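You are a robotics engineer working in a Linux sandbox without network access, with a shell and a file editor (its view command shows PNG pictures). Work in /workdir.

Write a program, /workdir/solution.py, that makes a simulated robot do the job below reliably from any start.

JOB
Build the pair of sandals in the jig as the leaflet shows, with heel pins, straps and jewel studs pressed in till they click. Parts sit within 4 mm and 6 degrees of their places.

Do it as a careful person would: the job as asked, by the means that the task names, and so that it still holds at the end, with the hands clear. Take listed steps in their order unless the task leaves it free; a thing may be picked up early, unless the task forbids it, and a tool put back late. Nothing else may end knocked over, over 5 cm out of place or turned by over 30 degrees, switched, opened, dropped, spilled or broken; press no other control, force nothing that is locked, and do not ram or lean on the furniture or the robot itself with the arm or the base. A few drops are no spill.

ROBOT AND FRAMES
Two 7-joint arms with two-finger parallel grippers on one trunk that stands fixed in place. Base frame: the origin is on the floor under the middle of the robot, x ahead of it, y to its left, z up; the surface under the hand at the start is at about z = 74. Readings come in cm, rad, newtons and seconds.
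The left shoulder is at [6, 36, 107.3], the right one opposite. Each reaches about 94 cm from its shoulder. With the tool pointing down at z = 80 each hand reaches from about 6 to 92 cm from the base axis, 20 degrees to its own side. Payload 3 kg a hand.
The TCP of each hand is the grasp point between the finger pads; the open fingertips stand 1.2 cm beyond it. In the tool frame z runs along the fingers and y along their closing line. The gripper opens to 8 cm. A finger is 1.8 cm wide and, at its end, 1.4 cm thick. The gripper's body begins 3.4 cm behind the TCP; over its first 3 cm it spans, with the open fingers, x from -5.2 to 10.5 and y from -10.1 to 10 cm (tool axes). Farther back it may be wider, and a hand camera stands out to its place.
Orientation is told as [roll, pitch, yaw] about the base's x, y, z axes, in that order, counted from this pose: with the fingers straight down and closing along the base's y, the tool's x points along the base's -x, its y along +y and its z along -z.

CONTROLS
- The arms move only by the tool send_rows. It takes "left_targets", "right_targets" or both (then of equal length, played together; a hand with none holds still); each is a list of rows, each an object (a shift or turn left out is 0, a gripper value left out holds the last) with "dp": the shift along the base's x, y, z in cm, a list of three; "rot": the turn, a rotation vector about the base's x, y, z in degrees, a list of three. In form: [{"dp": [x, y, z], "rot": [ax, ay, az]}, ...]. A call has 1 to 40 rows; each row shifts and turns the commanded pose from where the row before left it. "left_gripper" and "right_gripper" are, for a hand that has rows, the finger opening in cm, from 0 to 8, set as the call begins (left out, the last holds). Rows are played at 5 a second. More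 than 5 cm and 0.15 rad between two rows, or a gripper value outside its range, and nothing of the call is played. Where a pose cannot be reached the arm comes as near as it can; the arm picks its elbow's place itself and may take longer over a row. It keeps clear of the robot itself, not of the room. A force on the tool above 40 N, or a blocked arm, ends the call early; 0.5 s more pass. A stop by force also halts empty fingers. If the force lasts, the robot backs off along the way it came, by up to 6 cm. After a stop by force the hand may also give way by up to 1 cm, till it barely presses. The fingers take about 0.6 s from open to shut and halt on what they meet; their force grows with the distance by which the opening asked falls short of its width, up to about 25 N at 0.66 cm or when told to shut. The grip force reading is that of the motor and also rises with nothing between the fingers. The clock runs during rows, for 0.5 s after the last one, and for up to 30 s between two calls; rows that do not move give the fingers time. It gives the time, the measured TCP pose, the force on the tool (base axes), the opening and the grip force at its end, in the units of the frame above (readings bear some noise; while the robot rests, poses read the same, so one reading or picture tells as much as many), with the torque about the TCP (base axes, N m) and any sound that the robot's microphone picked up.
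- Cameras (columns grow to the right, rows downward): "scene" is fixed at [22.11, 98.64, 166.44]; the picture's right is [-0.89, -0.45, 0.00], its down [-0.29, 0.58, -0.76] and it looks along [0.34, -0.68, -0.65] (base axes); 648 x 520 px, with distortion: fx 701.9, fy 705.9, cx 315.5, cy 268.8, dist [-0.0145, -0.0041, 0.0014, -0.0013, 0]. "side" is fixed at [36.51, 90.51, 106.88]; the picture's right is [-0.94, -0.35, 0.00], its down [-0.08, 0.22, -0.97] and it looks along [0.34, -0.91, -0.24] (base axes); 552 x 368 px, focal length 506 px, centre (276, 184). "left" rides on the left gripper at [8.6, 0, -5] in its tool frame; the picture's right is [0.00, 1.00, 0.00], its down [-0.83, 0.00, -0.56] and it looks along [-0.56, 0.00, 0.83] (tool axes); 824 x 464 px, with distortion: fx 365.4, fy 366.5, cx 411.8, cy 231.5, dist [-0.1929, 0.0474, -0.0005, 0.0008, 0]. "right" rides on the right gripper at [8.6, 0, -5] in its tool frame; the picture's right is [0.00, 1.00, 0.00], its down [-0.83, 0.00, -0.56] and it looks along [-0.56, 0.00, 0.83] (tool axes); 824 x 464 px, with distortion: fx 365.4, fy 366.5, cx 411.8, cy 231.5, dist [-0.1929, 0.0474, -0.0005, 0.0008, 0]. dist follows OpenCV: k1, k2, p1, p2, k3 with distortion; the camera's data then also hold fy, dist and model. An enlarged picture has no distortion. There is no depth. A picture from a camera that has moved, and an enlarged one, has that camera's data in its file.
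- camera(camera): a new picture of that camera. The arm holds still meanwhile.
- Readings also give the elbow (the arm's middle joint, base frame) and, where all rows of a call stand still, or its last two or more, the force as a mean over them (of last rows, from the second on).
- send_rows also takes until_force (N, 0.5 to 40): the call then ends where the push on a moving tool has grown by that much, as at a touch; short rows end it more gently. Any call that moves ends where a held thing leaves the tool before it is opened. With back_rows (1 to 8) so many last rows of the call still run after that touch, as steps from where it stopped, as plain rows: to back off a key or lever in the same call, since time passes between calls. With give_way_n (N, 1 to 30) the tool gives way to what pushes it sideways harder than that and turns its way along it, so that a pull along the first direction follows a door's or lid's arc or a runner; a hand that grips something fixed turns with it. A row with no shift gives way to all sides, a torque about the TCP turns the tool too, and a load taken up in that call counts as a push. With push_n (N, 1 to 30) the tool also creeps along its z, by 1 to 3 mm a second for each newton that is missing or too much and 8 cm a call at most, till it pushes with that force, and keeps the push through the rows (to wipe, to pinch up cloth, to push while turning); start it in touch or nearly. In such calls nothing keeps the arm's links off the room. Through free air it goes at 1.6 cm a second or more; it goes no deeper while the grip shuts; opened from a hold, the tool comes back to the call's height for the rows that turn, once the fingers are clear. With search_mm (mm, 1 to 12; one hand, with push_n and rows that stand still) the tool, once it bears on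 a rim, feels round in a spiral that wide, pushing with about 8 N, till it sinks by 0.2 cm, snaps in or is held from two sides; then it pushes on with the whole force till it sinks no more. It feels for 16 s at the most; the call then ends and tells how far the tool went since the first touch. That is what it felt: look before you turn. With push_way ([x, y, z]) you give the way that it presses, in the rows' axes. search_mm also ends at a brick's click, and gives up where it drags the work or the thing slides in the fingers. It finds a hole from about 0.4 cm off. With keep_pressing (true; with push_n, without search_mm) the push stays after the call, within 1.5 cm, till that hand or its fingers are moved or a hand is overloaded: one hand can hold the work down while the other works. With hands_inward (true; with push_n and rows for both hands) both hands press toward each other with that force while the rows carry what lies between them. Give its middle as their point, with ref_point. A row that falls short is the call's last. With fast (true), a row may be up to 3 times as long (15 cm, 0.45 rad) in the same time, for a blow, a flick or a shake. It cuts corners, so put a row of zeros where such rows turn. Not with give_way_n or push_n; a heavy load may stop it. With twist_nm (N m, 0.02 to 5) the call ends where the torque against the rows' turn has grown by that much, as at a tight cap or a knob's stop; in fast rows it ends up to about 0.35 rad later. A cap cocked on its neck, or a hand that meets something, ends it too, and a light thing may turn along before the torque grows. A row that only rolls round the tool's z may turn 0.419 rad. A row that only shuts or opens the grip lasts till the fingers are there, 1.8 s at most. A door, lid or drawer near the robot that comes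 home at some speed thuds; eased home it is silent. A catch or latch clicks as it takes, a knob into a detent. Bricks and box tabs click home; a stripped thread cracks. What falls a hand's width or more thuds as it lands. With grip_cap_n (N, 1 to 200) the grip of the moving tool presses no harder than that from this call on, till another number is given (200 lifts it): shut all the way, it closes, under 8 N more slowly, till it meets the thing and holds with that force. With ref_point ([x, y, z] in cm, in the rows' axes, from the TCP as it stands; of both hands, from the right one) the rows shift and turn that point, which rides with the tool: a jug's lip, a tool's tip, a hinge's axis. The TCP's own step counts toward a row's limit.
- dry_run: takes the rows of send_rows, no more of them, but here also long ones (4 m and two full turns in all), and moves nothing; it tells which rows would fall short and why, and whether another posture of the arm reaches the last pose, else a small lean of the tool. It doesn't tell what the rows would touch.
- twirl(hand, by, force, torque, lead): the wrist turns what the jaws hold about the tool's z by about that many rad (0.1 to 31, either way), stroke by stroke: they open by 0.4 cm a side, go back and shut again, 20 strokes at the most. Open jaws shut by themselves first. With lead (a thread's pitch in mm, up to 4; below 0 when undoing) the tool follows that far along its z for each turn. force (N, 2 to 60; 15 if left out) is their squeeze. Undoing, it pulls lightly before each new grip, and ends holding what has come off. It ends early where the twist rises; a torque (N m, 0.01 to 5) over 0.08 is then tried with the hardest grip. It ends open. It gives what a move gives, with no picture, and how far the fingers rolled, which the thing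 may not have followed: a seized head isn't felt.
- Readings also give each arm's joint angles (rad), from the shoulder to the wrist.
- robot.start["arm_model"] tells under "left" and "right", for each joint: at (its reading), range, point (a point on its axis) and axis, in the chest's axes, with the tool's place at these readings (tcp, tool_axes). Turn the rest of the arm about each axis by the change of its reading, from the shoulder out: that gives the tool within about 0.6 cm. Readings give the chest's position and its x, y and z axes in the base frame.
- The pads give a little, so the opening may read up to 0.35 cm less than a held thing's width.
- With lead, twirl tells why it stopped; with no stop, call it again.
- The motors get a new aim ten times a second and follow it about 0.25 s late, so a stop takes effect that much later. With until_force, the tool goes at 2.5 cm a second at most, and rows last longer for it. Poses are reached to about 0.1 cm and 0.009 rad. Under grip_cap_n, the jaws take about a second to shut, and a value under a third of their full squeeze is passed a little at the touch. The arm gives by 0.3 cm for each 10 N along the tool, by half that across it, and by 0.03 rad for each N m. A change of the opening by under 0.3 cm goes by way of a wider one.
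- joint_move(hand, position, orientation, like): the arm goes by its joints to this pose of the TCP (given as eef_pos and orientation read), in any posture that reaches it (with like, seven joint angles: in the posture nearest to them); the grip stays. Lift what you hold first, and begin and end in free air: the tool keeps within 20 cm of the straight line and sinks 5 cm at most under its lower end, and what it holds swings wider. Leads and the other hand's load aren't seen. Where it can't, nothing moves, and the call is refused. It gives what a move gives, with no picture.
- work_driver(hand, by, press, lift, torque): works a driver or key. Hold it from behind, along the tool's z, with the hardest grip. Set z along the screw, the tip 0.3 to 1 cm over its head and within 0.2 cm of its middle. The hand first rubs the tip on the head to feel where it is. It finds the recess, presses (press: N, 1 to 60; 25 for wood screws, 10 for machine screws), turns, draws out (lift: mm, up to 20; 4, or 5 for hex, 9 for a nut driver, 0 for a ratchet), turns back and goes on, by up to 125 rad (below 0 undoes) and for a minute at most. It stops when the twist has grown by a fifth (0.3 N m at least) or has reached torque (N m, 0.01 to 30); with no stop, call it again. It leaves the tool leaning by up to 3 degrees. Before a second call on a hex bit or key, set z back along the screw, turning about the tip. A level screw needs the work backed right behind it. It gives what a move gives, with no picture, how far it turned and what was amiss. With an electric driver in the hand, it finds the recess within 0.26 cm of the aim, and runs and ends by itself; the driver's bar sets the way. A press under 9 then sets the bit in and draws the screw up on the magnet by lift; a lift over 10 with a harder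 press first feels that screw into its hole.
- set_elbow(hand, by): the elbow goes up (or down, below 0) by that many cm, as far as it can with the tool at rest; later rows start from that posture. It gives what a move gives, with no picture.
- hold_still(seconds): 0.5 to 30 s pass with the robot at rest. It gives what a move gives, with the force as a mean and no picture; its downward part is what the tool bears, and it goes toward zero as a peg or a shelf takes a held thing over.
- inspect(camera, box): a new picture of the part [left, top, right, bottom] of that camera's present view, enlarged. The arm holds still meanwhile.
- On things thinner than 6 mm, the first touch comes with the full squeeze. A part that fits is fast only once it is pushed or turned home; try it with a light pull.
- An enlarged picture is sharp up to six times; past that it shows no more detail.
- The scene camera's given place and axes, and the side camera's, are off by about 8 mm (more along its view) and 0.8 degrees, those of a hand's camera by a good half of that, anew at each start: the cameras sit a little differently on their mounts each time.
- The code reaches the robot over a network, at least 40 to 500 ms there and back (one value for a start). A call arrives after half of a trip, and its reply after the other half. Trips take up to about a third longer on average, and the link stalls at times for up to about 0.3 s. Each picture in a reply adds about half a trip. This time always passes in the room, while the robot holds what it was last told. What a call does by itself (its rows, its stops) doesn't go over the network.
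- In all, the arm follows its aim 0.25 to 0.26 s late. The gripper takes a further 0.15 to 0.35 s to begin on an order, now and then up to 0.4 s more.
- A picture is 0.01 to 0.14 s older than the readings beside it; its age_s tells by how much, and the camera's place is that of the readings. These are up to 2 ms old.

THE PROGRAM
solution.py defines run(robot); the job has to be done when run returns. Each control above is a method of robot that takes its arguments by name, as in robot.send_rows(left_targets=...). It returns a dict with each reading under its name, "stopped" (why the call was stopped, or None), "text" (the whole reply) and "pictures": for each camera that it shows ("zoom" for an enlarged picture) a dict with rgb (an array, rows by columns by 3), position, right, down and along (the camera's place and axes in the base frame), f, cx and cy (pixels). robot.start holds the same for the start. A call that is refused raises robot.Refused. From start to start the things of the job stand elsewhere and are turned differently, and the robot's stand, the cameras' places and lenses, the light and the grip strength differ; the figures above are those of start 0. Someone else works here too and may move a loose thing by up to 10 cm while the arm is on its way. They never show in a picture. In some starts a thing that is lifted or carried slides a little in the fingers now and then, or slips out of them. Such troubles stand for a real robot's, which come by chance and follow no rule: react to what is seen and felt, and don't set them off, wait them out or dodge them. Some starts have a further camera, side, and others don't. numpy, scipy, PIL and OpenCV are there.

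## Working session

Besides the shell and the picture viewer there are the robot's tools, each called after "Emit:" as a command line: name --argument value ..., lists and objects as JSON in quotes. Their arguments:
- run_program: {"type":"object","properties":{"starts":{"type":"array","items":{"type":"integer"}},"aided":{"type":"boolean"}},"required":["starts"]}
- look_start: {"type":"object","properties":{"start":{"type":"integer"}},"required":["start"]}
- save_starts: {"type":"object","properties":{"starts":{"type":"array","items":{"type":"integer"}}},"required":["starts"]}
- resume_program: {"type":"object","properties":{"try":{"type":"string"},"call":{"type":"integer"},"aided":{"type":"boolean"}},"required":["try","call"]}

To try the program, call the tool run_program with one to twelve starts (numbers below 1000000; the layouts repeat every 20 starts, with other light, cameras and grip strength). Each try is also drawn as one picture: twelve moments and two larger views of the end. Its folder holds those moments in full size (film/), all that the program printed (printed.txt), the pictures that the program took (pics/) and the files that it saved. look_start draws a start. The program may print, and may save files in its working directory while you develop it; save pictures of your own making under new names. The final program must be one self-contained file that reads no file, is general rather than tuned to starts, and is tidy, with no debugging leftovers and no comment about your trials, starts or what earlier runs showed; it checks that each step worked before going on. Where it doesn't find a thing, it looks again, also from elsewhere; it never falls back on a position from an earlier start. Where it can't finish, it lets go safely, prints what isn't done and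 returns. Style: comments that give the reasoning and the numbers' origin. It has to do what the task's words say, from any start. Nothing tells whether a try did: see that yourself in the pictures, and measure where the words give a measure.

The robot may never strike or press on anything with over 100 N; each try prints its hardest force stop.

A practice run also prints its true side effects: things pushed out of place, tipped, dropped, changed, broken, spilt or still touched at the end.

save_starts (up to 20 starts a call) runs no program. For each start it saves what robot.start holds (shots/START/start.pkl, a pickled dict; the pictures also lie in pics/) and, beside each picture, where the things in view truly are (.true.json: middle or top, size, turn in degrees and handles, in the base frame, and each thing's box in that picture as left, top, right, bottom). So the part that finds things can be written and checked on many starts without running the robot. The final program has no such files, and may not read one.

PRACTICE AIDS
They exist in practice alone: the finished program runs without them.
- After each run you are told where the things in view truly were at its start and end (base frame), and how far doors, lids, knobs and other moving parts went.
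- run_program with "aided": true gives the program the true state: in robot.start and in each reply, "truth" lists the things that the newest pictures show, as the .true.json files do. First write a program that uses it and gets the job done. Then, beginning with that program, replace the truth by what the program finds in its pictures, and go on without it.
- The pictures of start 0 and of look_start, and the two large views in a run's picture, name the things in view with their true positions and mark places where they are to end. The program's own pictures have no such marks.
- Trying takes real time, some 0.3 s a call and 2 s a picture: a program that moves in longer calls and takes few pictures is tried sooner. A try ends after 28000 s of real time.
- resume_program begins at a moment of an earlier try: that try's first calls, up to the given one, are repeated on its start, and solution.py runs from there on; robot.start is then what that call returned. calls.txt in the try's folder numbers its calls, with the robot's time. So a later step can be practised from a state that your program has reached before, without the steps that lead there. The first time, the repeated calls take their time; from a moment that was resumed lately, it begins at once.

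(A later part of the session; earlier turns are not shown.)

View /workdir/view/a.png

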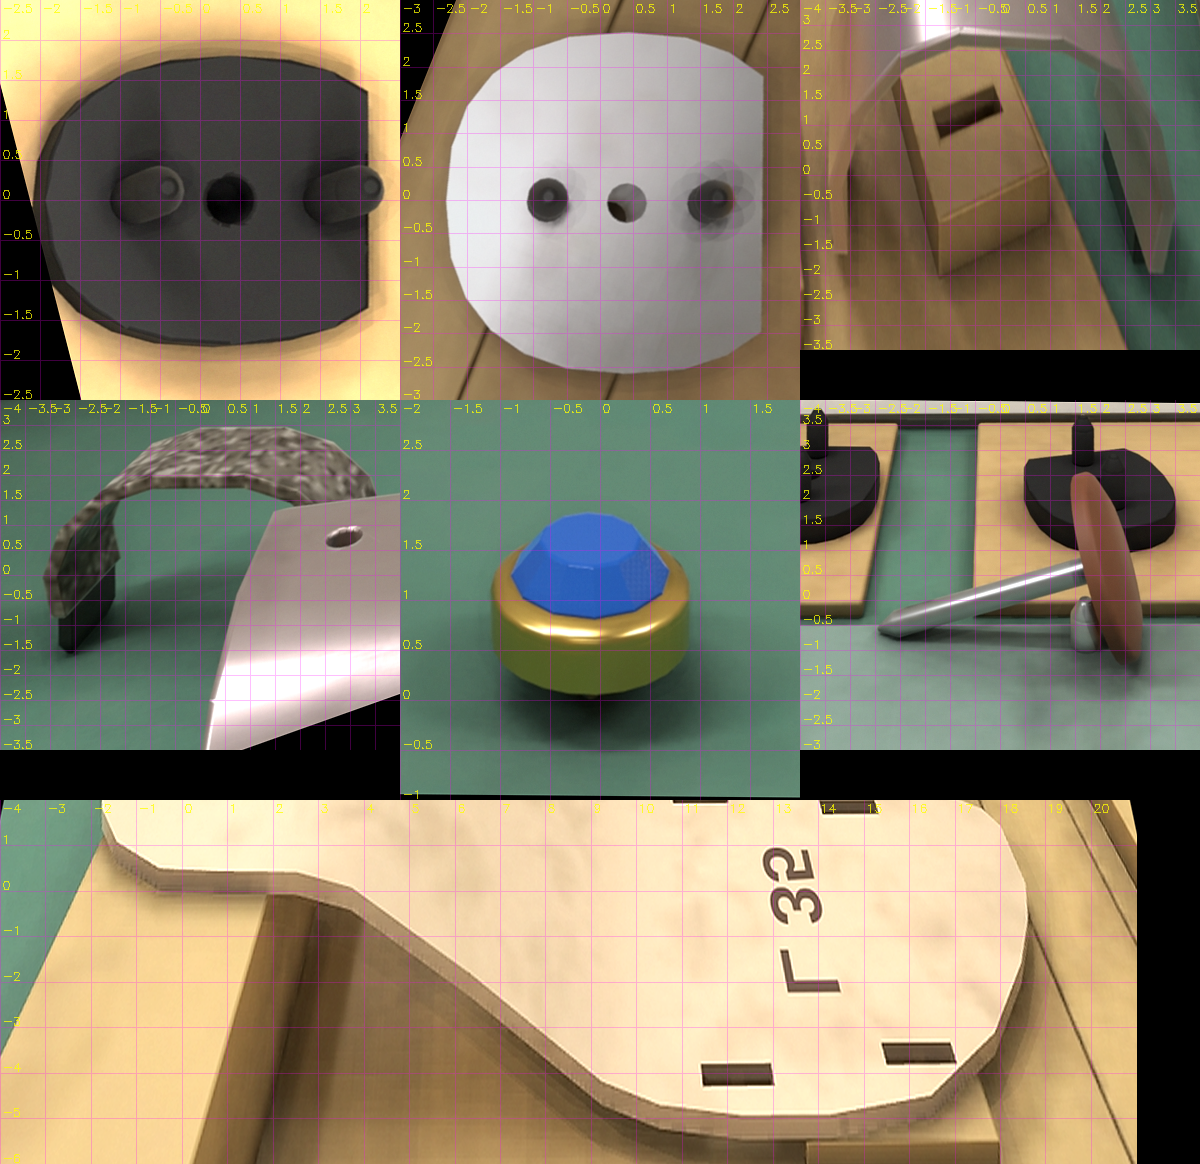

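```bash
cd /workdir && ls -la . src tools runs
```

```text
.:
total 48
drwxr-xr-x  9 agent agent 4096 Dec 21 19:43 .
drwxr-xr-x 22 root  root  4096 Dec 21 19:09 ..
drwxr-xr-x  2 agent agent 4096 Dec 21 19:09 pics
drwxr-xr-x 27 agent agent 4096 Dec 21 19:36 runs
drwxr-xr-x 42 agent agent 4096 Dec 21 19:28 shots
-rw-r--r--  1 agent agent 5282 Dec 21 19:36 solution.py
drwxr-xr-x  2 agent agent 4096 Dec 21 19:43 src
drwxr-xr-x  3 agent agent 4096 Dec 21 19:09 start0
drwxr-xr-x  2 agent agent 4096 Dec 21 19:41 tools
drwxr-xr-x  2 agent agent 4096 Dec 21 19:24 view

runs:
total 108
drwxr-xr-x 27 agent agent 4096 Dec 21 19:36 .
drwxr-xr-x  9 agent agent 4096 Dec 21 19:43 ..
drwxr-xr-x  3 agent agent 4096 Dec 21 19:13 002_start1
drwxr-xr-x  4 agent agent 4096 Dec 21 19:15 003_start0
drwxr-xr-x  4 agent agent 4096 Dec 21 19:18 004_start0
drwxr-xr-x  4 agent agent 4096 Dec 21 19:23 005_start0
drwxr-xr-x  4 agent agent 4096 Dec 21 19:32 007_start0
drwxr-xr-x  4 agent agent 4096 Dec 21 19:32 007_start1
drwxr-xr-x  4 agent agent 4096 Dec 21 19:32 007_start2
drwxr-xr-x  4 agent agent 4096 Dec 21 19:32 007_start3
drwxr-xr-x  4 agent agent 4096 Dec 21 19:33 007_start4
drwxr-xr-x  4 agent agent 4096 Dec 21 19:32 007_start5
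drwxr-xr-x  4 agent agent 4096 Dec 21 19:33 007_start6
drwxr-xr-x  4 agent agent 4096 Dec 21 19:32 007_start7
drwxr-xr-x  4 agent agent 4096 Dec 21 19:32 007_start8
drwxr-xr-x  4 agent agent 4096 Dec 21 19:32 007_start9
drwxr-xr-x  4 agent agent 4096 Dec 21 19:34 008_start10
drwxr-xr-x  4 agent agent 4096 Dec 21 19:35 008_start11
drwxr-xr-x  4 agent agent 4096 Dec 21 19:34 008_start12
drwxr-xr-x  4 agent agent 4096 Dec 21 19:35 008_start13
drwxr-xr-x  4 agent agent 4096 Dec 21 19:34 008_start14
drwxr-xr-x  4 agent agent 4096 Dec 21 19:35 008_start15
drwxr-xr-x  4 agent agent 4096 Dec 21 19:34 008_start16
drwxr-xr-x  4 agent agent 4096 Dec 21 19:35 008_start17
drwxr-xr-x  4 agent agent 4096 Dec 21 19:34 008_start18
drwxr-xr-x  4 agent agent 4096 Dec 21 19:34 008_start19
drwxr-xr-x  4 agent agent 4096 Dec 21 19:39 009_start10

src:
total 28
drwxr-xr-x 2 agent agent 4096 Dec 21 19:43 .
drwxr-xr-x 9 agent agent 4096 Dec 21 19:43 ..
-rw-r--r-- 1 agent agent 6803 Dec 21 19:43 a_base.py
-rw-r--r-- 1 agent agent 8313 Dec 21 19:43 c_vision.py

tools:
total 28
drwxr-xr-x 2 agent agent 4096 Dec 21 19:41 .
drwxr-xr-x 9 agent agent 4096 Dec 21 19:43 ..
-rw-r--r-- 1 agent agent 2955 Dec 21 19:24 ba.py
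-rw-r--r-- 1 agent agent 1688 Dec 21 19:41 grid.py
-rw-r--r-- 1 agent agent 1028 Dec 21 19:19 mont.py
-rw-r--r-- 1 agent agent  473 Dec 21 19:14 truth.py
-rw-r--r-- 1 agent agent 3420 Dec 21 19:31 xlib.py
```

```bash
cd /workdir && cat src/a_base.py src/c_vision.py
```

```text
import copy
import itertools

import cv2
import numpy as np
from scipy.spatial import ConvexHull, cKDTree
from scipy.spatial.transform import Rotation

X, Y, Z = np.eye(3)
HANDS = ("left", "right")
SIDE = {"left": 1, "right": -1}
OTHER = {"left": "right", "right": "left"}


# ---------------------------------------------------------------- poses (4 x 4, cm)

def turn(axis, degrees):
    """Rotation matrix about an axis."""
    return Rotation.from_rotvec(unit(axis) * np.radians(degrees)).as_matrix()


def pose(position=(0, 0, 0), rotation=np.eye(3)):
    result = np.eye(4)
    result[:3, :3], result[:3, 3] = rotation, position
    return result


def inverse(a):
    return pose(-a[:3, :3].T @ a[:3, 3], a[:3, :3].T)


def apply(a, points):
    return np.asarray(points) @ a[:3, :3].T + a[:3, 3]


def shifted(a, by):
    return pose(a[:3, 3] + by, a[:3, :3])


def twisted(a, twist, about):
    """The pose shifted by twist[:3] and turned by the rotation vector twist[3:] about a point."""
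    rotation = Rotation.from_rotvec(twist[3:]).as_matrix()
    return pose(about + twist[:3] - rotation @ about, rotation) @ a


def unit(v):
    v = np.asarray(v, float)
    return v / np.maximum(np.linalg.norm(v, axis=-1, keepdims=True), 1e-12)


def dots(a, b):
    return np.einsum("...i,...i", a, b)


def turn_between(a, b):
    """Rotation vector (rad, outer axes) that takes pose a's axes to pose b's."""
    return Rotation.from_matrix(b[:3, :3] @ a[:3, :3].T).as_rotvec()


def angle(a, b):
    """Degrees between two directions."""
    return np.degrees(np.arccos(np.clip(dots(unit(a), unit(b)), -1, 1)))


def align(a, b):
    """The smallest rotation that takes direction a to direction b."""
    axis = np.cross(a, b)
    if np.linalg.norm(axis) < 1e-9:
        axis = np.cross(a, X if abs(unit(a)[0]) < 0.9 else Y)
    return turn(axis, angle(a, b))


def blend(a, b, share):
    """The pose that lies this share of the straight way from a to b."""
    rotation = Rotation.from_rotvec(turn_between(a, b) * share).as_matrix()
    return pose(a[:3, 3] + (b[:3, 3] - a[:3, 3]) * share, rotation @ a[:3, :3])


# ---------------------------------------------------------------- shapes
# A solid is a stack of rings, an array (rings, corners, 3), closed at both ends.

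def ring(outline, z):
    return np.c_[outline, np.full(len(outline), z)]


def circle(x, y, radius, corners=14):
    a = np.arange(corners) * 2 * np.pi / corners
    return np.c_[x + radius * np.cos(a), y + radius * np.sin(a)]


def rectangle(x0, x1, y0, y1):
    return np.array([[x0, y0], [x1, y0], [x1, y1], [x0, y1]], float)


def box(x0, x1, y0, y1, z0, z1):
    return np.array([ring(rectangle(x0, x1, y0, y1), z) for z in (z0, z1)])


def lathe(x, y, profile, corners=14):
    """A round solid from (radius, z) pairs."""
    return np.array([ring(circle(x, y, r, corners), z) for r, z in profile])


def slab(stations, thickness):
    """A bent plate from rows of x, right edge's y, left edge's y and the underside's z."""
    return np.array([[[x, y0, z], [x, y1, z], [x, y1, z + thickness], [x, y0, z + thickness]]
                     for x, y0, y1, z in stations])


def mirrored(solids):
    return [s * [1, -1, 1] for s in solids]


def triangles_of(solid):
    """Corner numbers of a solid's triangles, wound so that their normals point outward."""
    count, k = solid.shape[:2]
    faces = [(0, j + 1, j) for j in range(1, k - 1)]
    faces += [tuple((count - 1) * k + np.array([0, j, j + 1])) for j in range(1, k - 1)]
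    for i, j in itertools.product(range(count - 1), range(k)):
        a, b = i * k + j, i * k + (j + 1) % k
        faces += [(a, b, b + k), (a, b + k, a + k)]
    faces = np.array(faces)
    volume = np.linalg.det(solid.reshape(-1, 3)[faces]).sum()
    return faces if volume > 0 else faces[:, ::-1]


class Shape:
    """A rigid thing: triangles, sample points along its edges, and sample points on its skin.

    marks are closed lines drawn on a face (rims of holes and slots), each with that face's normal.
    """

    def __init__(self, solids, marks=(), step=0.2):
        corners, faces, owner = [], [], []
        for number, solid in enumerate(solids):
            own = triangles_of(solid)
            faces += list(own + len(corners))
            owner += [number] * len(own)
            corners += list(solid.reshape(-1, 3))
        self.triangles = np.array(corners)[np.array(faces)]
        a, b, c = self.triangles.transpose(1, 0, 2)
        cross = np.cross(b - a, c - a)
        normals = unit(cross)
        self.centre = (np.min(corners, axis=0) + np.max(corners, axis=0)) / 2
        self.radius = np.linalg.norm(corners - self.centre, axis=1).max()
        self.hull = np.array(corners)[ConvexHull(corners).vertices]

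        sides = {}
        for face, normal in zip(faces, normals):
            for i in range(3):
                sides.setdefault(tuple(sorted((face[i], face[i - 1]))), []).append(normal)
        edges = [(*ends, *n) for ends, n in sides.items() if n[0] @ n[1] < 0.9995]
        for line, normal in marks:
            first, k = len(corners), len(line)
            edges += [(first + i, first + (i + 1) % k, normal, normal) for i in range(k)]
            corners += list(line)
        self.corners = np.array(corners)
        ends = np.array([e[:2] for e in edges])
        lengths = np.linalg.norm(np.diff(self.corners[ends], axis=1)[:, 0], axis=1)
        counts = np.maximum(1, np.round(lengths / step)).astype(int)
        which = np.repeat(np.arange(len(edges)), counts)
        self.ends, self.share = ends[which], np.concatenate([(np.arange(n) + 0.5) / n for n in counts])
        start, run = self.corners[self.ends[:, 0]], np.diff(self.corners[self.ends], axis=1)[:, 0]
        self.edge = start + run * self.share[:, None]
        self.tangent = unit(run)
        self.length = (lengths / counts)[which]
        self.normal1, self.normal2 = (np.array([e[i] for e in edges], float)[which] for i in (2, 3))
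        agree = dots(self.normal1, self.normal2)
        self.sharp = (agree < 0.55) | (agree > 0.9999)      # a crease of over 57 degrees, or a mark

        # Skin: each triangle gets points by its area, spread by a low-discrepancy sequence.
        areas = np.linalg.norm(cross, axis=1) / 2
        self.patch = (1.5 * step) ** 2
        which = np.searchsorted(np.cumsum(areas), np.arange(self.patch / 2, areas.sum(), self.patch))
        uv = np.outer(np.arange(len(which)), [0.754878, 0.569840]) % 1
        uv = np.where(uv.sum(axis=1, keepdims=True) > 1, 1 - uv, uv)
        self.skin = a[which] + (b - a)[which] * uv[:, :1] + (c - a)[which] * uv[:, 1:]
        self.skin_normal, self.skin_solid = normals[which], np.array(owner)[which]
        self.points = np.vstack([self.skin, self.edge[self.sharp][::2], self.hull])


# ---------------------------------------------------------------- pictures

class View:
    """A pinhole picture and where it was taken from."""

    def __init__(self, picture, hand=None, mount=np.eye(4)):
        self.hand = hand
        self.f, self.cx, self.cy = picture["f"], picture["cx"], picture["cy"]
        self.rgb = picture["rgb"]
        self.valid = np.ones(self.rgb.shape[:2], np.uint8)
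        if "dist" in picture:
            self.straighten(picture)
        u, _, vt = np.linalg.svd(np.array([picture["right"], picture["down"], picture["along"]]).T)
        self.told = pose(picture["position"], u @ vt)
        self.pose = self.told @ mount
        self.screens = np.zeros((0, 3, 3))      # triangles, in the camera's frame, that block its sight
        self.levels = {}

    def straighten(self, picture):
        """Takes the lens's distortion out; the picture grows so as to keep its corners."""
        height, width = self.rgb.shape[:2]
        size = (int(width * 1.25), int(height * 1.2))
        old = np.array([[self.f, 0, self.cx], [0, picture["fy"], self.cy], [0, 0, 1]])
        self.cx, self.cy = size[0] / 2, size[1] / 2
        new = np.array([[self.f, 0, self.cx], [0, self.f, self.cy], [0, 0, 1]])
        maps = cv2.initUndistortRectifyMap(old, np.array(picture["dist"]), None, new, size, cv2.CV_32FC1)
        self.rgb = cv2.remap(self.rgb, *maps, cv2.INTER_CUBIC, borderMode=cv2.BORDER_REPLICATE)
        self.valid = cv2.erode(cv2.remap(self.valid, *maps, cv2.INTER_NEAREST), np.ones((5, 5)))

    def seen_from(self, frame):
        """The same picture with its pose told in another frame, such as a hand's."""
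        other = copy.copy(self)
        other.pose = inverse(frame) @ self.pose
        return other

    def local(self, points):
        return (points - self.pose[:3, 3]) @ self.pose[:3, :3]

    def pixels(self, local):
        return local[..., :2] / np.maximum(local[..., 2:], 0.5) * self.f + [self.cx, self.cy]

    def project(self, points):
        return self.pixels(self.local(points))

    def rays(self, pixels):
        pixels = np.asarray(pixels, float)
        flat = (pixels - [self.cx, self.cy]) / self.f
        return unit(np.concatenate([flat, np.ones_like(flat[..., :1])], axis=-1) @ self.pose[:3, :3].T)

    def look_up(self, image, pixels, outside=0):
        """Values of a one-channel image of this picture's size at these pixels."""
        column, row = np.rint(pixels[..., 0]).astype(int), np.rint(pixels[..., 1]).astype(int)
        inside = (column >= 0) & (column < image.shape[1]) & (row >= 0) & (row < image.shape[0])
        return np.where(inside, image[row * inside, column * inside], outside)

    def shows(self, points):
        local = self.local(np.asarray(points))
        return (local[..., 2] > 2) & (self.look_up(self.valid, self.pixels(local)) > 0)

    def profiles(self, pixels, step):
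        """Log colour at these pixels, smoothed to suit samples that lie step pixels apart.

        The logarithm gives an edge on a black part about the weight of one on a white part.
        """
        level = int(np.clip(np.floor(np.log2(max(step, 1)) + 0.3), 0, 4))
        if level not in self.levels:
            image = self.rgb
            for _ in range(level):
                image = cv2.pyrDown(image)
            self.levels[level] = image if level else cv2.GaussianBlur(image, (0, 0), 0.6)
        maps = (pixels.reshape(len(pixels), -1, 2) / 2 ** level).astype(np.float32)
        colours = cv2.remap(self.levels[level], maps, None, cv2.INTER_LINEAR, borderMode=cv2.BORDER_REPLICATE)
        return np.log(colours.reshape(pixels.shape[:-1] + (3,)) + np.float32(20))

    def hides(self, points, triangles):
        """Which of the points lie behind one of the triangles or of this view's screens."""
        local = self.local(points)
        corners = np.concatenate([self.local(triangles), self.screens])
        corners = corners[(corners[..., 2].min(axis=1) > 0.5) & (np.linalg.det(corners) < 0)]
        flat, spots = corners[..., :2] / corners[..., 2:], local[:, :2] / local[:, 2:]
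        low, high = flat.min(axis=1), flat.max(axis=1)
        near = (high > spots.min(axis=0)).all(axis=1) & (low < spots.max(axis=0)).all(axis=1)
        corners, low, high = corners[near], low[near], high[near]
        i, j = np.nonzero((spots[:, :1] > low[:, 0]) & (spots[:, :1] < high[:, 0])
                          & (spots[:, 1:] > low[:, 1]) & (spots[:, 1:] < high[:, 1]))
        # The point as a mix of the three corners: all shares positive and over 1 in sum is behind.
        shares = np.einsum("nk,nkc->nc", local[i], np.linalg.inv(corners)[j])
        behind = (shares.min(axis=1) > 0) & (shares.sum(axis=1) > 1 + 0.05 / local[i, 2])
        return np.bincount(i[behind], minlength=len(points)) > 0


class Edges:
    """The edge samples of a shape that one view should show, and where it does show them."""

    def __init__(self, view, shape, at, blockers=(), most=320):
        self.view, self.shape = view, shape
        sight = apply(inverse(at), view.pose[:3, 3]) - shape.edge
        front1, front2 = dots(sight, shape.normal1) > 0, dots(sight, shape.normal2) > 0
        wanted = (front1 != front2) | (front1 & shape.sharp)
        wanted &= np.abs(dots(unit(sight), shape.tangent)) < 0.93
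        index = np.nonzero(wanted & view.shows(apply(at, shape.edge)))[0]
        self.wanted = shape.length[wanted].sum()
        if len(index):
            proud = shape.edge[index] + 0.03 * unit(shape.normal1[index] + shape.normal2[index])
            index = index[~view.hides(apply(at, proud), np.concatenate([apply(at, shape.triangles), *blockers]))]
        self.seen = shape.length[index].sum()
        self.index = index[::max(1, int(np.ceil(len(index) / most)))]
        self.outline = (front1 != front2)[self.index]

    def search(self, at, reach):
        """Looks up to reach cm to both sides of each sample for the step in colour that is its edge."""
        view, steps = self.view, 8
        local = view.local(apply(at, self.shape.edge[self.index]))
        tangent = self.shape.tangent[self.index] @ at[:3, :3].T @ view.pose[:3, :3]
        pixels = view.pixels(local)
        along = unit(view.pixels(local + 0.01 * tangent) - pixels)
        across = along[:, ::-1] * [1, -1]
        self.scale = view.f / np.median(local[:, 2])            # pixels to a cm
        step = max(0.8, reach * self.scale / steps)
        offsets = np.arange(-steps - 2, steps + 3) * step
        beside = np.array([-1, 0, 1]) * min(1.5 * step + 1, 0.12 * self.scale)
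        colours = view.profiles(pixels[:, None, None] + offsets[:, None, None] * across[:, None, None]
                                + beside[:, None] * along[:, None, None], step).mean(axis=2)
        slope = np.linalg.norm(colours[:, 2:] - colours[:, :-2], axis=2)
        before, middle, after = slope[:, :-2], slope[:, 1:-1], slope[:, 2:]
        peak = (middle >= before) & (middle > after) & (middle > 0.035)
        nearness = np.exp(-0.5 * (np.arange(-steps, steps + 1) / (0.5 * steps)) ** 2)
        best = np.argmax(peak * np.minimum(middle, 0.6) ** 0.7 * nearness, axis=1)
        rows = np.arange(len(best))
        b, m, a = before[rows, best], middle[rows, best], after[rows, best]
        offset = (best - steps + 0.5 * (b - a) / np.minimum(b - 2 * m + a, -1e-6) * peak[rows, best]) * step
        self.strength = m * peak[rows, best]
        # Each find is kept as the plane through the camera and the edge, in the camera's frame.
        found = (pixels + offset[:, None] * across - [view.cx, view.cy]) / view.f
        self.planes = unit(np.cross(np.c_[found, np.ones(len(found))], np.c_[along, np.zeros(len(found))]))

    def errors(self, at):
        """Sample points, the normals of their planes, and their distances from these planes."""
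        points = apply(at, self.shape.edge[self.index])
        normals = self.planes @ self.view.pose[:3, :3].T
        return points, normals, dots(points - self.view.pose[:3, 3], normals)

    def weights(self, errors, reach):
        """Weak steps count less, and so do finds that disagree with the rest (Cauchy weights)."""
        spread = max(0.22 * reach, 0.6 / self.scale)
        return np.minimum(self.strength / 0.15, 1) / (1 + (errors / spread) ** 2) ** 2
```

```bash
cd /workdir && cat tools/xlib.py tools/mont.py tools/truth.py tools/ba.py tools/grid.py
```

```text
import numpy as np, pickle, time, json
from scipy.spatial.transform import Rotation as Rot
R0 = np.diag([-1.0, 1.0, -1.0])
def rpy2R(o): return Rot.from_euler('xyz', o).as_matrix() @ R0
def RZ(d): return Rot.from_euler('z', d, degrees=True).as_matrix()
def RY(d): return Rot.from_euler('y', d, degrees=True).as_matrix()
def RX(d): return Rot.from_euler('x', d, degrees=True).as_matrix()
class X:
    def __init__(s, robot):
        s.r = robot; s.last = robot.start; s.n = 0
    def pose(s, h):
        return np.array(s.last[h + '_eef_pos'], float), rpy2R(s.last[h + '_orientation'])
    def rows(s, h, p, R, step=4.5, astep=8.0):
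        p0, R0_ = s.pose(h)
        d = np.array(p, float) - p0
        rv = Rot.from_matrix(R @ R0_.T).as_rotvec(degrees=True)
        n = int(max(1, np.ceil(np.linalg.norm(d) / step), np.ceil(np.linalg.norm(rv) / astep)))
        return [dict(dp=(d / n).tolist(), rot=(rv / n).tolist()) for _ in range(n)]
    def go(s, h, p, R, grip=None, step=4.5, astep=8.0, **kw):
        rows = s.rows(h, p, R, step, astep)
        while rows:
            a = {h + '_targets': rows[:40]}; rows = rows[40:]
            if grip is not None: a[h + '_gripper'] = grip
            s.last = s.r.send_rows(**a, **kw)
            if s.last['stopped']: print('stopped', s.last['stopped']); break
        return s.last
    def go2(s, pl, Rl, pr, Rr):
        n = max(len(s.rows('left', pl, Rl)), len(s.rows('right', pr, Rr)))
        a = {}
        for h, p, R in (('left', pl, Rl), ('right', pr, Rr)):
            p0, R_ = s.pose(h)
            a[h + '_targets'] = [dict(dp=((np.array(p) - p0) / n).tolist(), rot=(Rot.from_matrix(R @ R_.T).as_rotvec(degrees=True) / n).tolist())] * n + [{}] * 2
        s.last = s.r.send_rows(**a)
        if s.last['stopped']: print('stopped', s.last['stopped'])
    def snap(s, cam, name, box=None):
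        r = s.r.camera(camera=cam) if box is None else s.r.inspect(camera=cam, box=box)
        pic = r['pictures'][cam if box is None else 'zoom']
        pickle.dump(dict(pic=pic, truth=r.get('truth'), rd={k: v for k, v in s.last.items() if k not in ('pictures', 'truth', 'arm_model')}), open(name + '.pkl', 'wb'))
        return r
    def campose(s, h):
        p, R = s.pose(h)
        return p + R @ np.array([8.6, 0, -5]), R @ CAMR
    def zoom_at(s, h, P, half, name):
        """zoomed picture around world point P showing +-half cm vertically"""
        c, Rc = s.campose(h)
        q = Rc.T @ (np.array(P, float) - c)
        I = s.r.start['pictures'][h]
        k = I['dist']; x, y = q[0] / q[2], q[1] / q[2]; r2 = x * x + y * y
        g = 1 + k[0] * r2 + k[1] * r2 * r2
        u, v = I['cx'] + I['f'] * x * g, I['cy'] + I['fy'] * y * g
        hv = max(half / q[2] * I['f'] * g, 20); hu = hv * 1.7
        H, W = I['rgb'].shape[:2]
        b = [int(max(0, u - hu)), int(max(0, v - hv)), int(min(W, u + hu)), int(min(H, v + hv))]
        return s.snap(h, name, b)
    def look(s, h, P, dist, yaw, pitch, off=14.0):
        """tool yaw/pitch; put P on a ray `off` degrees above the picture centre"""
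        R = RZ(yaw) @ RY(pitch) @ R0
        Rc = R @ CAMR
        ray = Rc @ np.array([0, -np.sin(np.radians(off)), np.cos(np.radians(off))])
        c = np.array(P, float) - ray * dist
        return c - R @ np.array([8.6, 0, -5]), R
a_ = np.arctan2(0.5629, 0.8265)
CAMR = np.array([[0, 1, 0], [-np.cos(a_), 0, -np.sin(a_)], [-np.sin(a_), 0, np.cos(a_)]]).T
import sys,pickle,numpy as np,cv2,glob
from PIL import Image
def load(f):
    if f.endswith('.pkl'): return pickle.load(open(f,'rb'))['pic']['rgb']
    return np.array(Image.open(f).convert('RGB'))
def mont(files,out,cols=2,rot=False,scale=1.0,crop=None,gain=1.0,label=True):
    ims=[]
    for f in files:
        a=load(f) if isinstance(f,str) else f
        if rot: a=a[::-1,::-1]
        if crop: a=a[crop[1]:crop[3],crop[0]:crop[2]]
        a=np.ascontiguousarray(np.clip(a*gain,0,255).astype(np.uint8))
        if scale!=1: a=cv2.resize(a,None,fx=scale,fy=scale,interpolation=cv2.INTER_AREA if scale<1 else cv2.INTER_CUBIC)
        if label and isinstance(f,str): cv2.putText(a,f.split('/')[-1][:-4],(3,14),0,0.5,(255,255,0),1)
        ims.append(a)
    h=max(a.shape[0] for a in ims); w=max(a.shape[1] for a in ims)
    rows=(len(ims)+cols-1)//cols
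    M=np.zeros((rows*h,cols*w,3),np.uint8)
    for i,a in enumerate(ims): M[i//cols*h:i//cols*h+a.shape[0],i%cols*w:i%cols*w+a.shape[1]]=a
    Image.fromarray(M).save(out)
import json,glob,sys
for s in sys.argv[1:]:
    seen={}
    for f in sorted(glob.glob(f'shots/{s}/pics/*.true.json')):
        for t in json.load(open(f))['things']:
            seen[(t['name'],tuple(t['centre']))]=t
    print('== start',s,len(seen))
    for k in sorted(seen):
        t=seen[k]; print('  %-22s'%t['name'],t['centre'],t['size'],'yaw',t['yaw'],'tilt',t['tilt'],{a:b for a,b in t.items() if a not in('name','centre','size','yaw','tilt','box','foot_top_z')})
import sys,pickle,numpy as np,cv2,itertools
from scipy.spatial.transform import Rotation as Rot
from scipy.optimize import least_squares
def ld(f):
    p=pickle.load(open(f,'rb'))['pic']; 
    R=np.array([p['right'],p['down'],p['along']]).T
    U,_,Vt=np.linalg.svd(R); p['R']=U@Vt; p['c']=np.array(p['position'],float); return p
def corr(p,x):
    return p['c']+p['R']@x[:3], p['R']@Rot.from_rotvec(x[3:6]).as_matrix()
def rays(p,uv,x):
    c,R=corr(p,x); f=p['f']*(1+(x[6] if len(x)>6 else 0))
    d=np.c_[(uv[:,0]-p['cx'])/f,(uv[:,1]-p['cy'])/f,np.ones(len(uv))]@R.T
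    return c,d/np.linalg.norm(d,axis=1)[:,None]
def proj(p,P,x):
    c,R=corr(p,x); q=(P-c)@R; f=p['f']*(1+(x[6] if len(x)>6 else 0))
    return np.c_[p['cx']+f*q[:,0]/q[:,2],p['cy']+f*q[:,1]/q[:,2]]
def ortho(p,x,x0,x1,y0,y1,z,res):
    X,Y=np.meshgrid(np.arange(x1,x0,-res),np.arange(y1,y0,-res),indexing='ij')
    uv=proj(p,np.c_[X.ravel(),Y.ravel(),np.full(X.size,z)],x).astype(np.float32)
    return cv2.remap(p['rgb'],uv[:,0].reshape(X.shape),uv[:,1].reshape(X.shape),cv2.INTER_CUBIC)
def calib(P,box=(44,90,-20,25),nx=6,z=74.8):
    sift=cv2.SIFT_create(3000,contrastThreshold=0.008); res=0.04; F=[]
    for p in P:
        o=ortho(p,np.zeros(6),*box,z,res); g=cv2.cvtColor(o,cv2.COLOR_RGB2GRAY)
        m=cv2.erode((g>0).astype(np.uint8),np.ones((21,21)))
        k,d=sift.detectAndCompute(g,m); xy=np.array([a.pt for a in k])
        W=np.c_[box[1]-xy[:,1]*res,box[3]-xy[:,0]*res,np.full(len(xy),z)]
        F.append((W,proj(p,W,np.zeros(6)),d))
    M=[]
    for i,j in itertools.combinations(range(len(P)),2):
        m=cv2.BFMatcher().knnMatch(F[i][2],F[j][2],k=2)
        m=[(a.queryIdx,a.trainIdx) for a,b in m if a.distance<0.7*b.distance]
        if not m: continue
        a,b=np.array(m).T; ok=np.linalg.norm(F[i][0][a]-F[j][0][b],axis=1)<2.5
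        if ok.sum()>8: M.append((i,j,F[i][1][a[ok]],F[j][1][b[ok]]))
    def tri(x):
        out=[];pts=[]
        for i,j,u,v in M:
            c1,d1=rays(P[i],u,x);c2,d2=rays(P[j],v,x); n=np.cross(d1,d2); nn=np.linalg.norm(n,axis=1)
            out.append(n@(c2-c1)/nn); t=np.einsum('ij,ij->i',np.cross(c2-c1,d2),n)/nn**2; pts.append(c1+d1*t[:,None])
        return out,pts
    x=np.zeros(nx)
    for s in (0.2,0.05,0.02):
        x=least_squares(lambda x:np.concatenate(tri(x)[0]),x,loss='cauchy',f_scale=s,x_scale=[1,1,1,.03,.03,.03,.03][:nx]).x
    o,pts=tri(x)
    return x,M,o,pts
if __name__=='__main__':
    import glob
    P=[ld(f) for f in sorted(glob.glob(sys.argv[1]))]
    for nx in (6,7):
        x,M,o,pts=calib(P,nx=nx)
        print(x.round(5).tolist(),np.degrees(x[3:6]).round(3),'mad',np.median(np.abs(np.concatenate(o))))
        print(' '.join('%d-%d:%d/%.3f'%(m[0],m[1],len(e),np.median(e)) for m,e in zip(M,o)))
        A=np.concatenate(pts); A=A[np.abs(np.concatenate(o))<0.03]
        h,b=np.histogram(A[:,2],np.arange(73.5,76,0.05)); print([(round(float(u),2),int(v)) for u,v in zip(b,h) if v>20])
import sys; sys.path.insert(0,'/workdir/tools')
from ba import *
from PIL import Image
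X5=np.array([0.01734,0.48566,0.03298,-0.00221,0.0035,-0.00495]); X9=np.array([-0.04554, 0.09474, 0.46558, 0.00143, 0.00156, 0.00229])
def und(p):
    if 'dist' not in p: return p
    K=np.array([[p['f'],0,p['cx']],[0,p['fy'],p['cy']],[0,0,1]]); K2=np.array([[p['f'],0,560],[0,p['f'],300],[0,0,1]])
    m=cv2.initUndistortRectifyMap(K,np.array(p['dist']),None,K2,(1120,600),cv2.CV_32FC1)
    q=dict(p); q['rgb']=cv2.remap(p['rgb'],m[0],m[1],cv2.INTER_CUBIC); q['cx'],q['cy']=560,300; del q['dist']; return q
def plane(files,x,O,U,V,ur,vr,res,step=1.0,gain=1.3,median=False):
    """picture of plane O+u*U+v*V; u to the right, v upward"""
    u=np.arange(ur[0],ur[1],res); v=np.arange(vr[1],vr[0],-res); UU,VV=np.meshgrid(u,v)
    P=np.array(O)+UU.reshape(-1,1)*np.array(U)+VV.reshape(-1,1)*np.array(V); ims=[]
    for f in files:
        p=und(ld(f)); uv=proj(p,P,x).astype(np.float32)
        ims.append(cv2.remap(p['rgb'],uv[:,0].reshape(UU.shape),uv[:,1].reshape(UU.shape),cv2.INTER_CUBIC).astype(np.float32))
    A=np.array(ims); w=(A.sum(-1,keepdims=True)>0)
    a=np.clip((A*w).sum(0)/np.maximum(w.sum(0),1)*gain,0,255).astype(np.uint8); g=a.copy()
    for t in np.arange(np.ceil(ur[0]/step)*step,ur[1],step):
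        c=int(round((t-ur[0])/res)); cv2.line(g,(c,0),(c,len(v)),(255,0,255),1); cv2.putText(a,'%g'%round(t,2),(c+2,12),0,0.4,(255,255,0),1)
    for t in np.arange(np.ceil(vr[0]/step)*step,vr[1],step):
        c=int(round((vr[1]-t)/res)); cv2.line(g,(0,c),(len(u),c),(255,0,255),1); cv2.putText(a,'%g'%round(t,2),(2,c-2),0,0.4,(255,255,0),1)
    return cv2.addWeighted(a,0.75,g,0.25,0)
```

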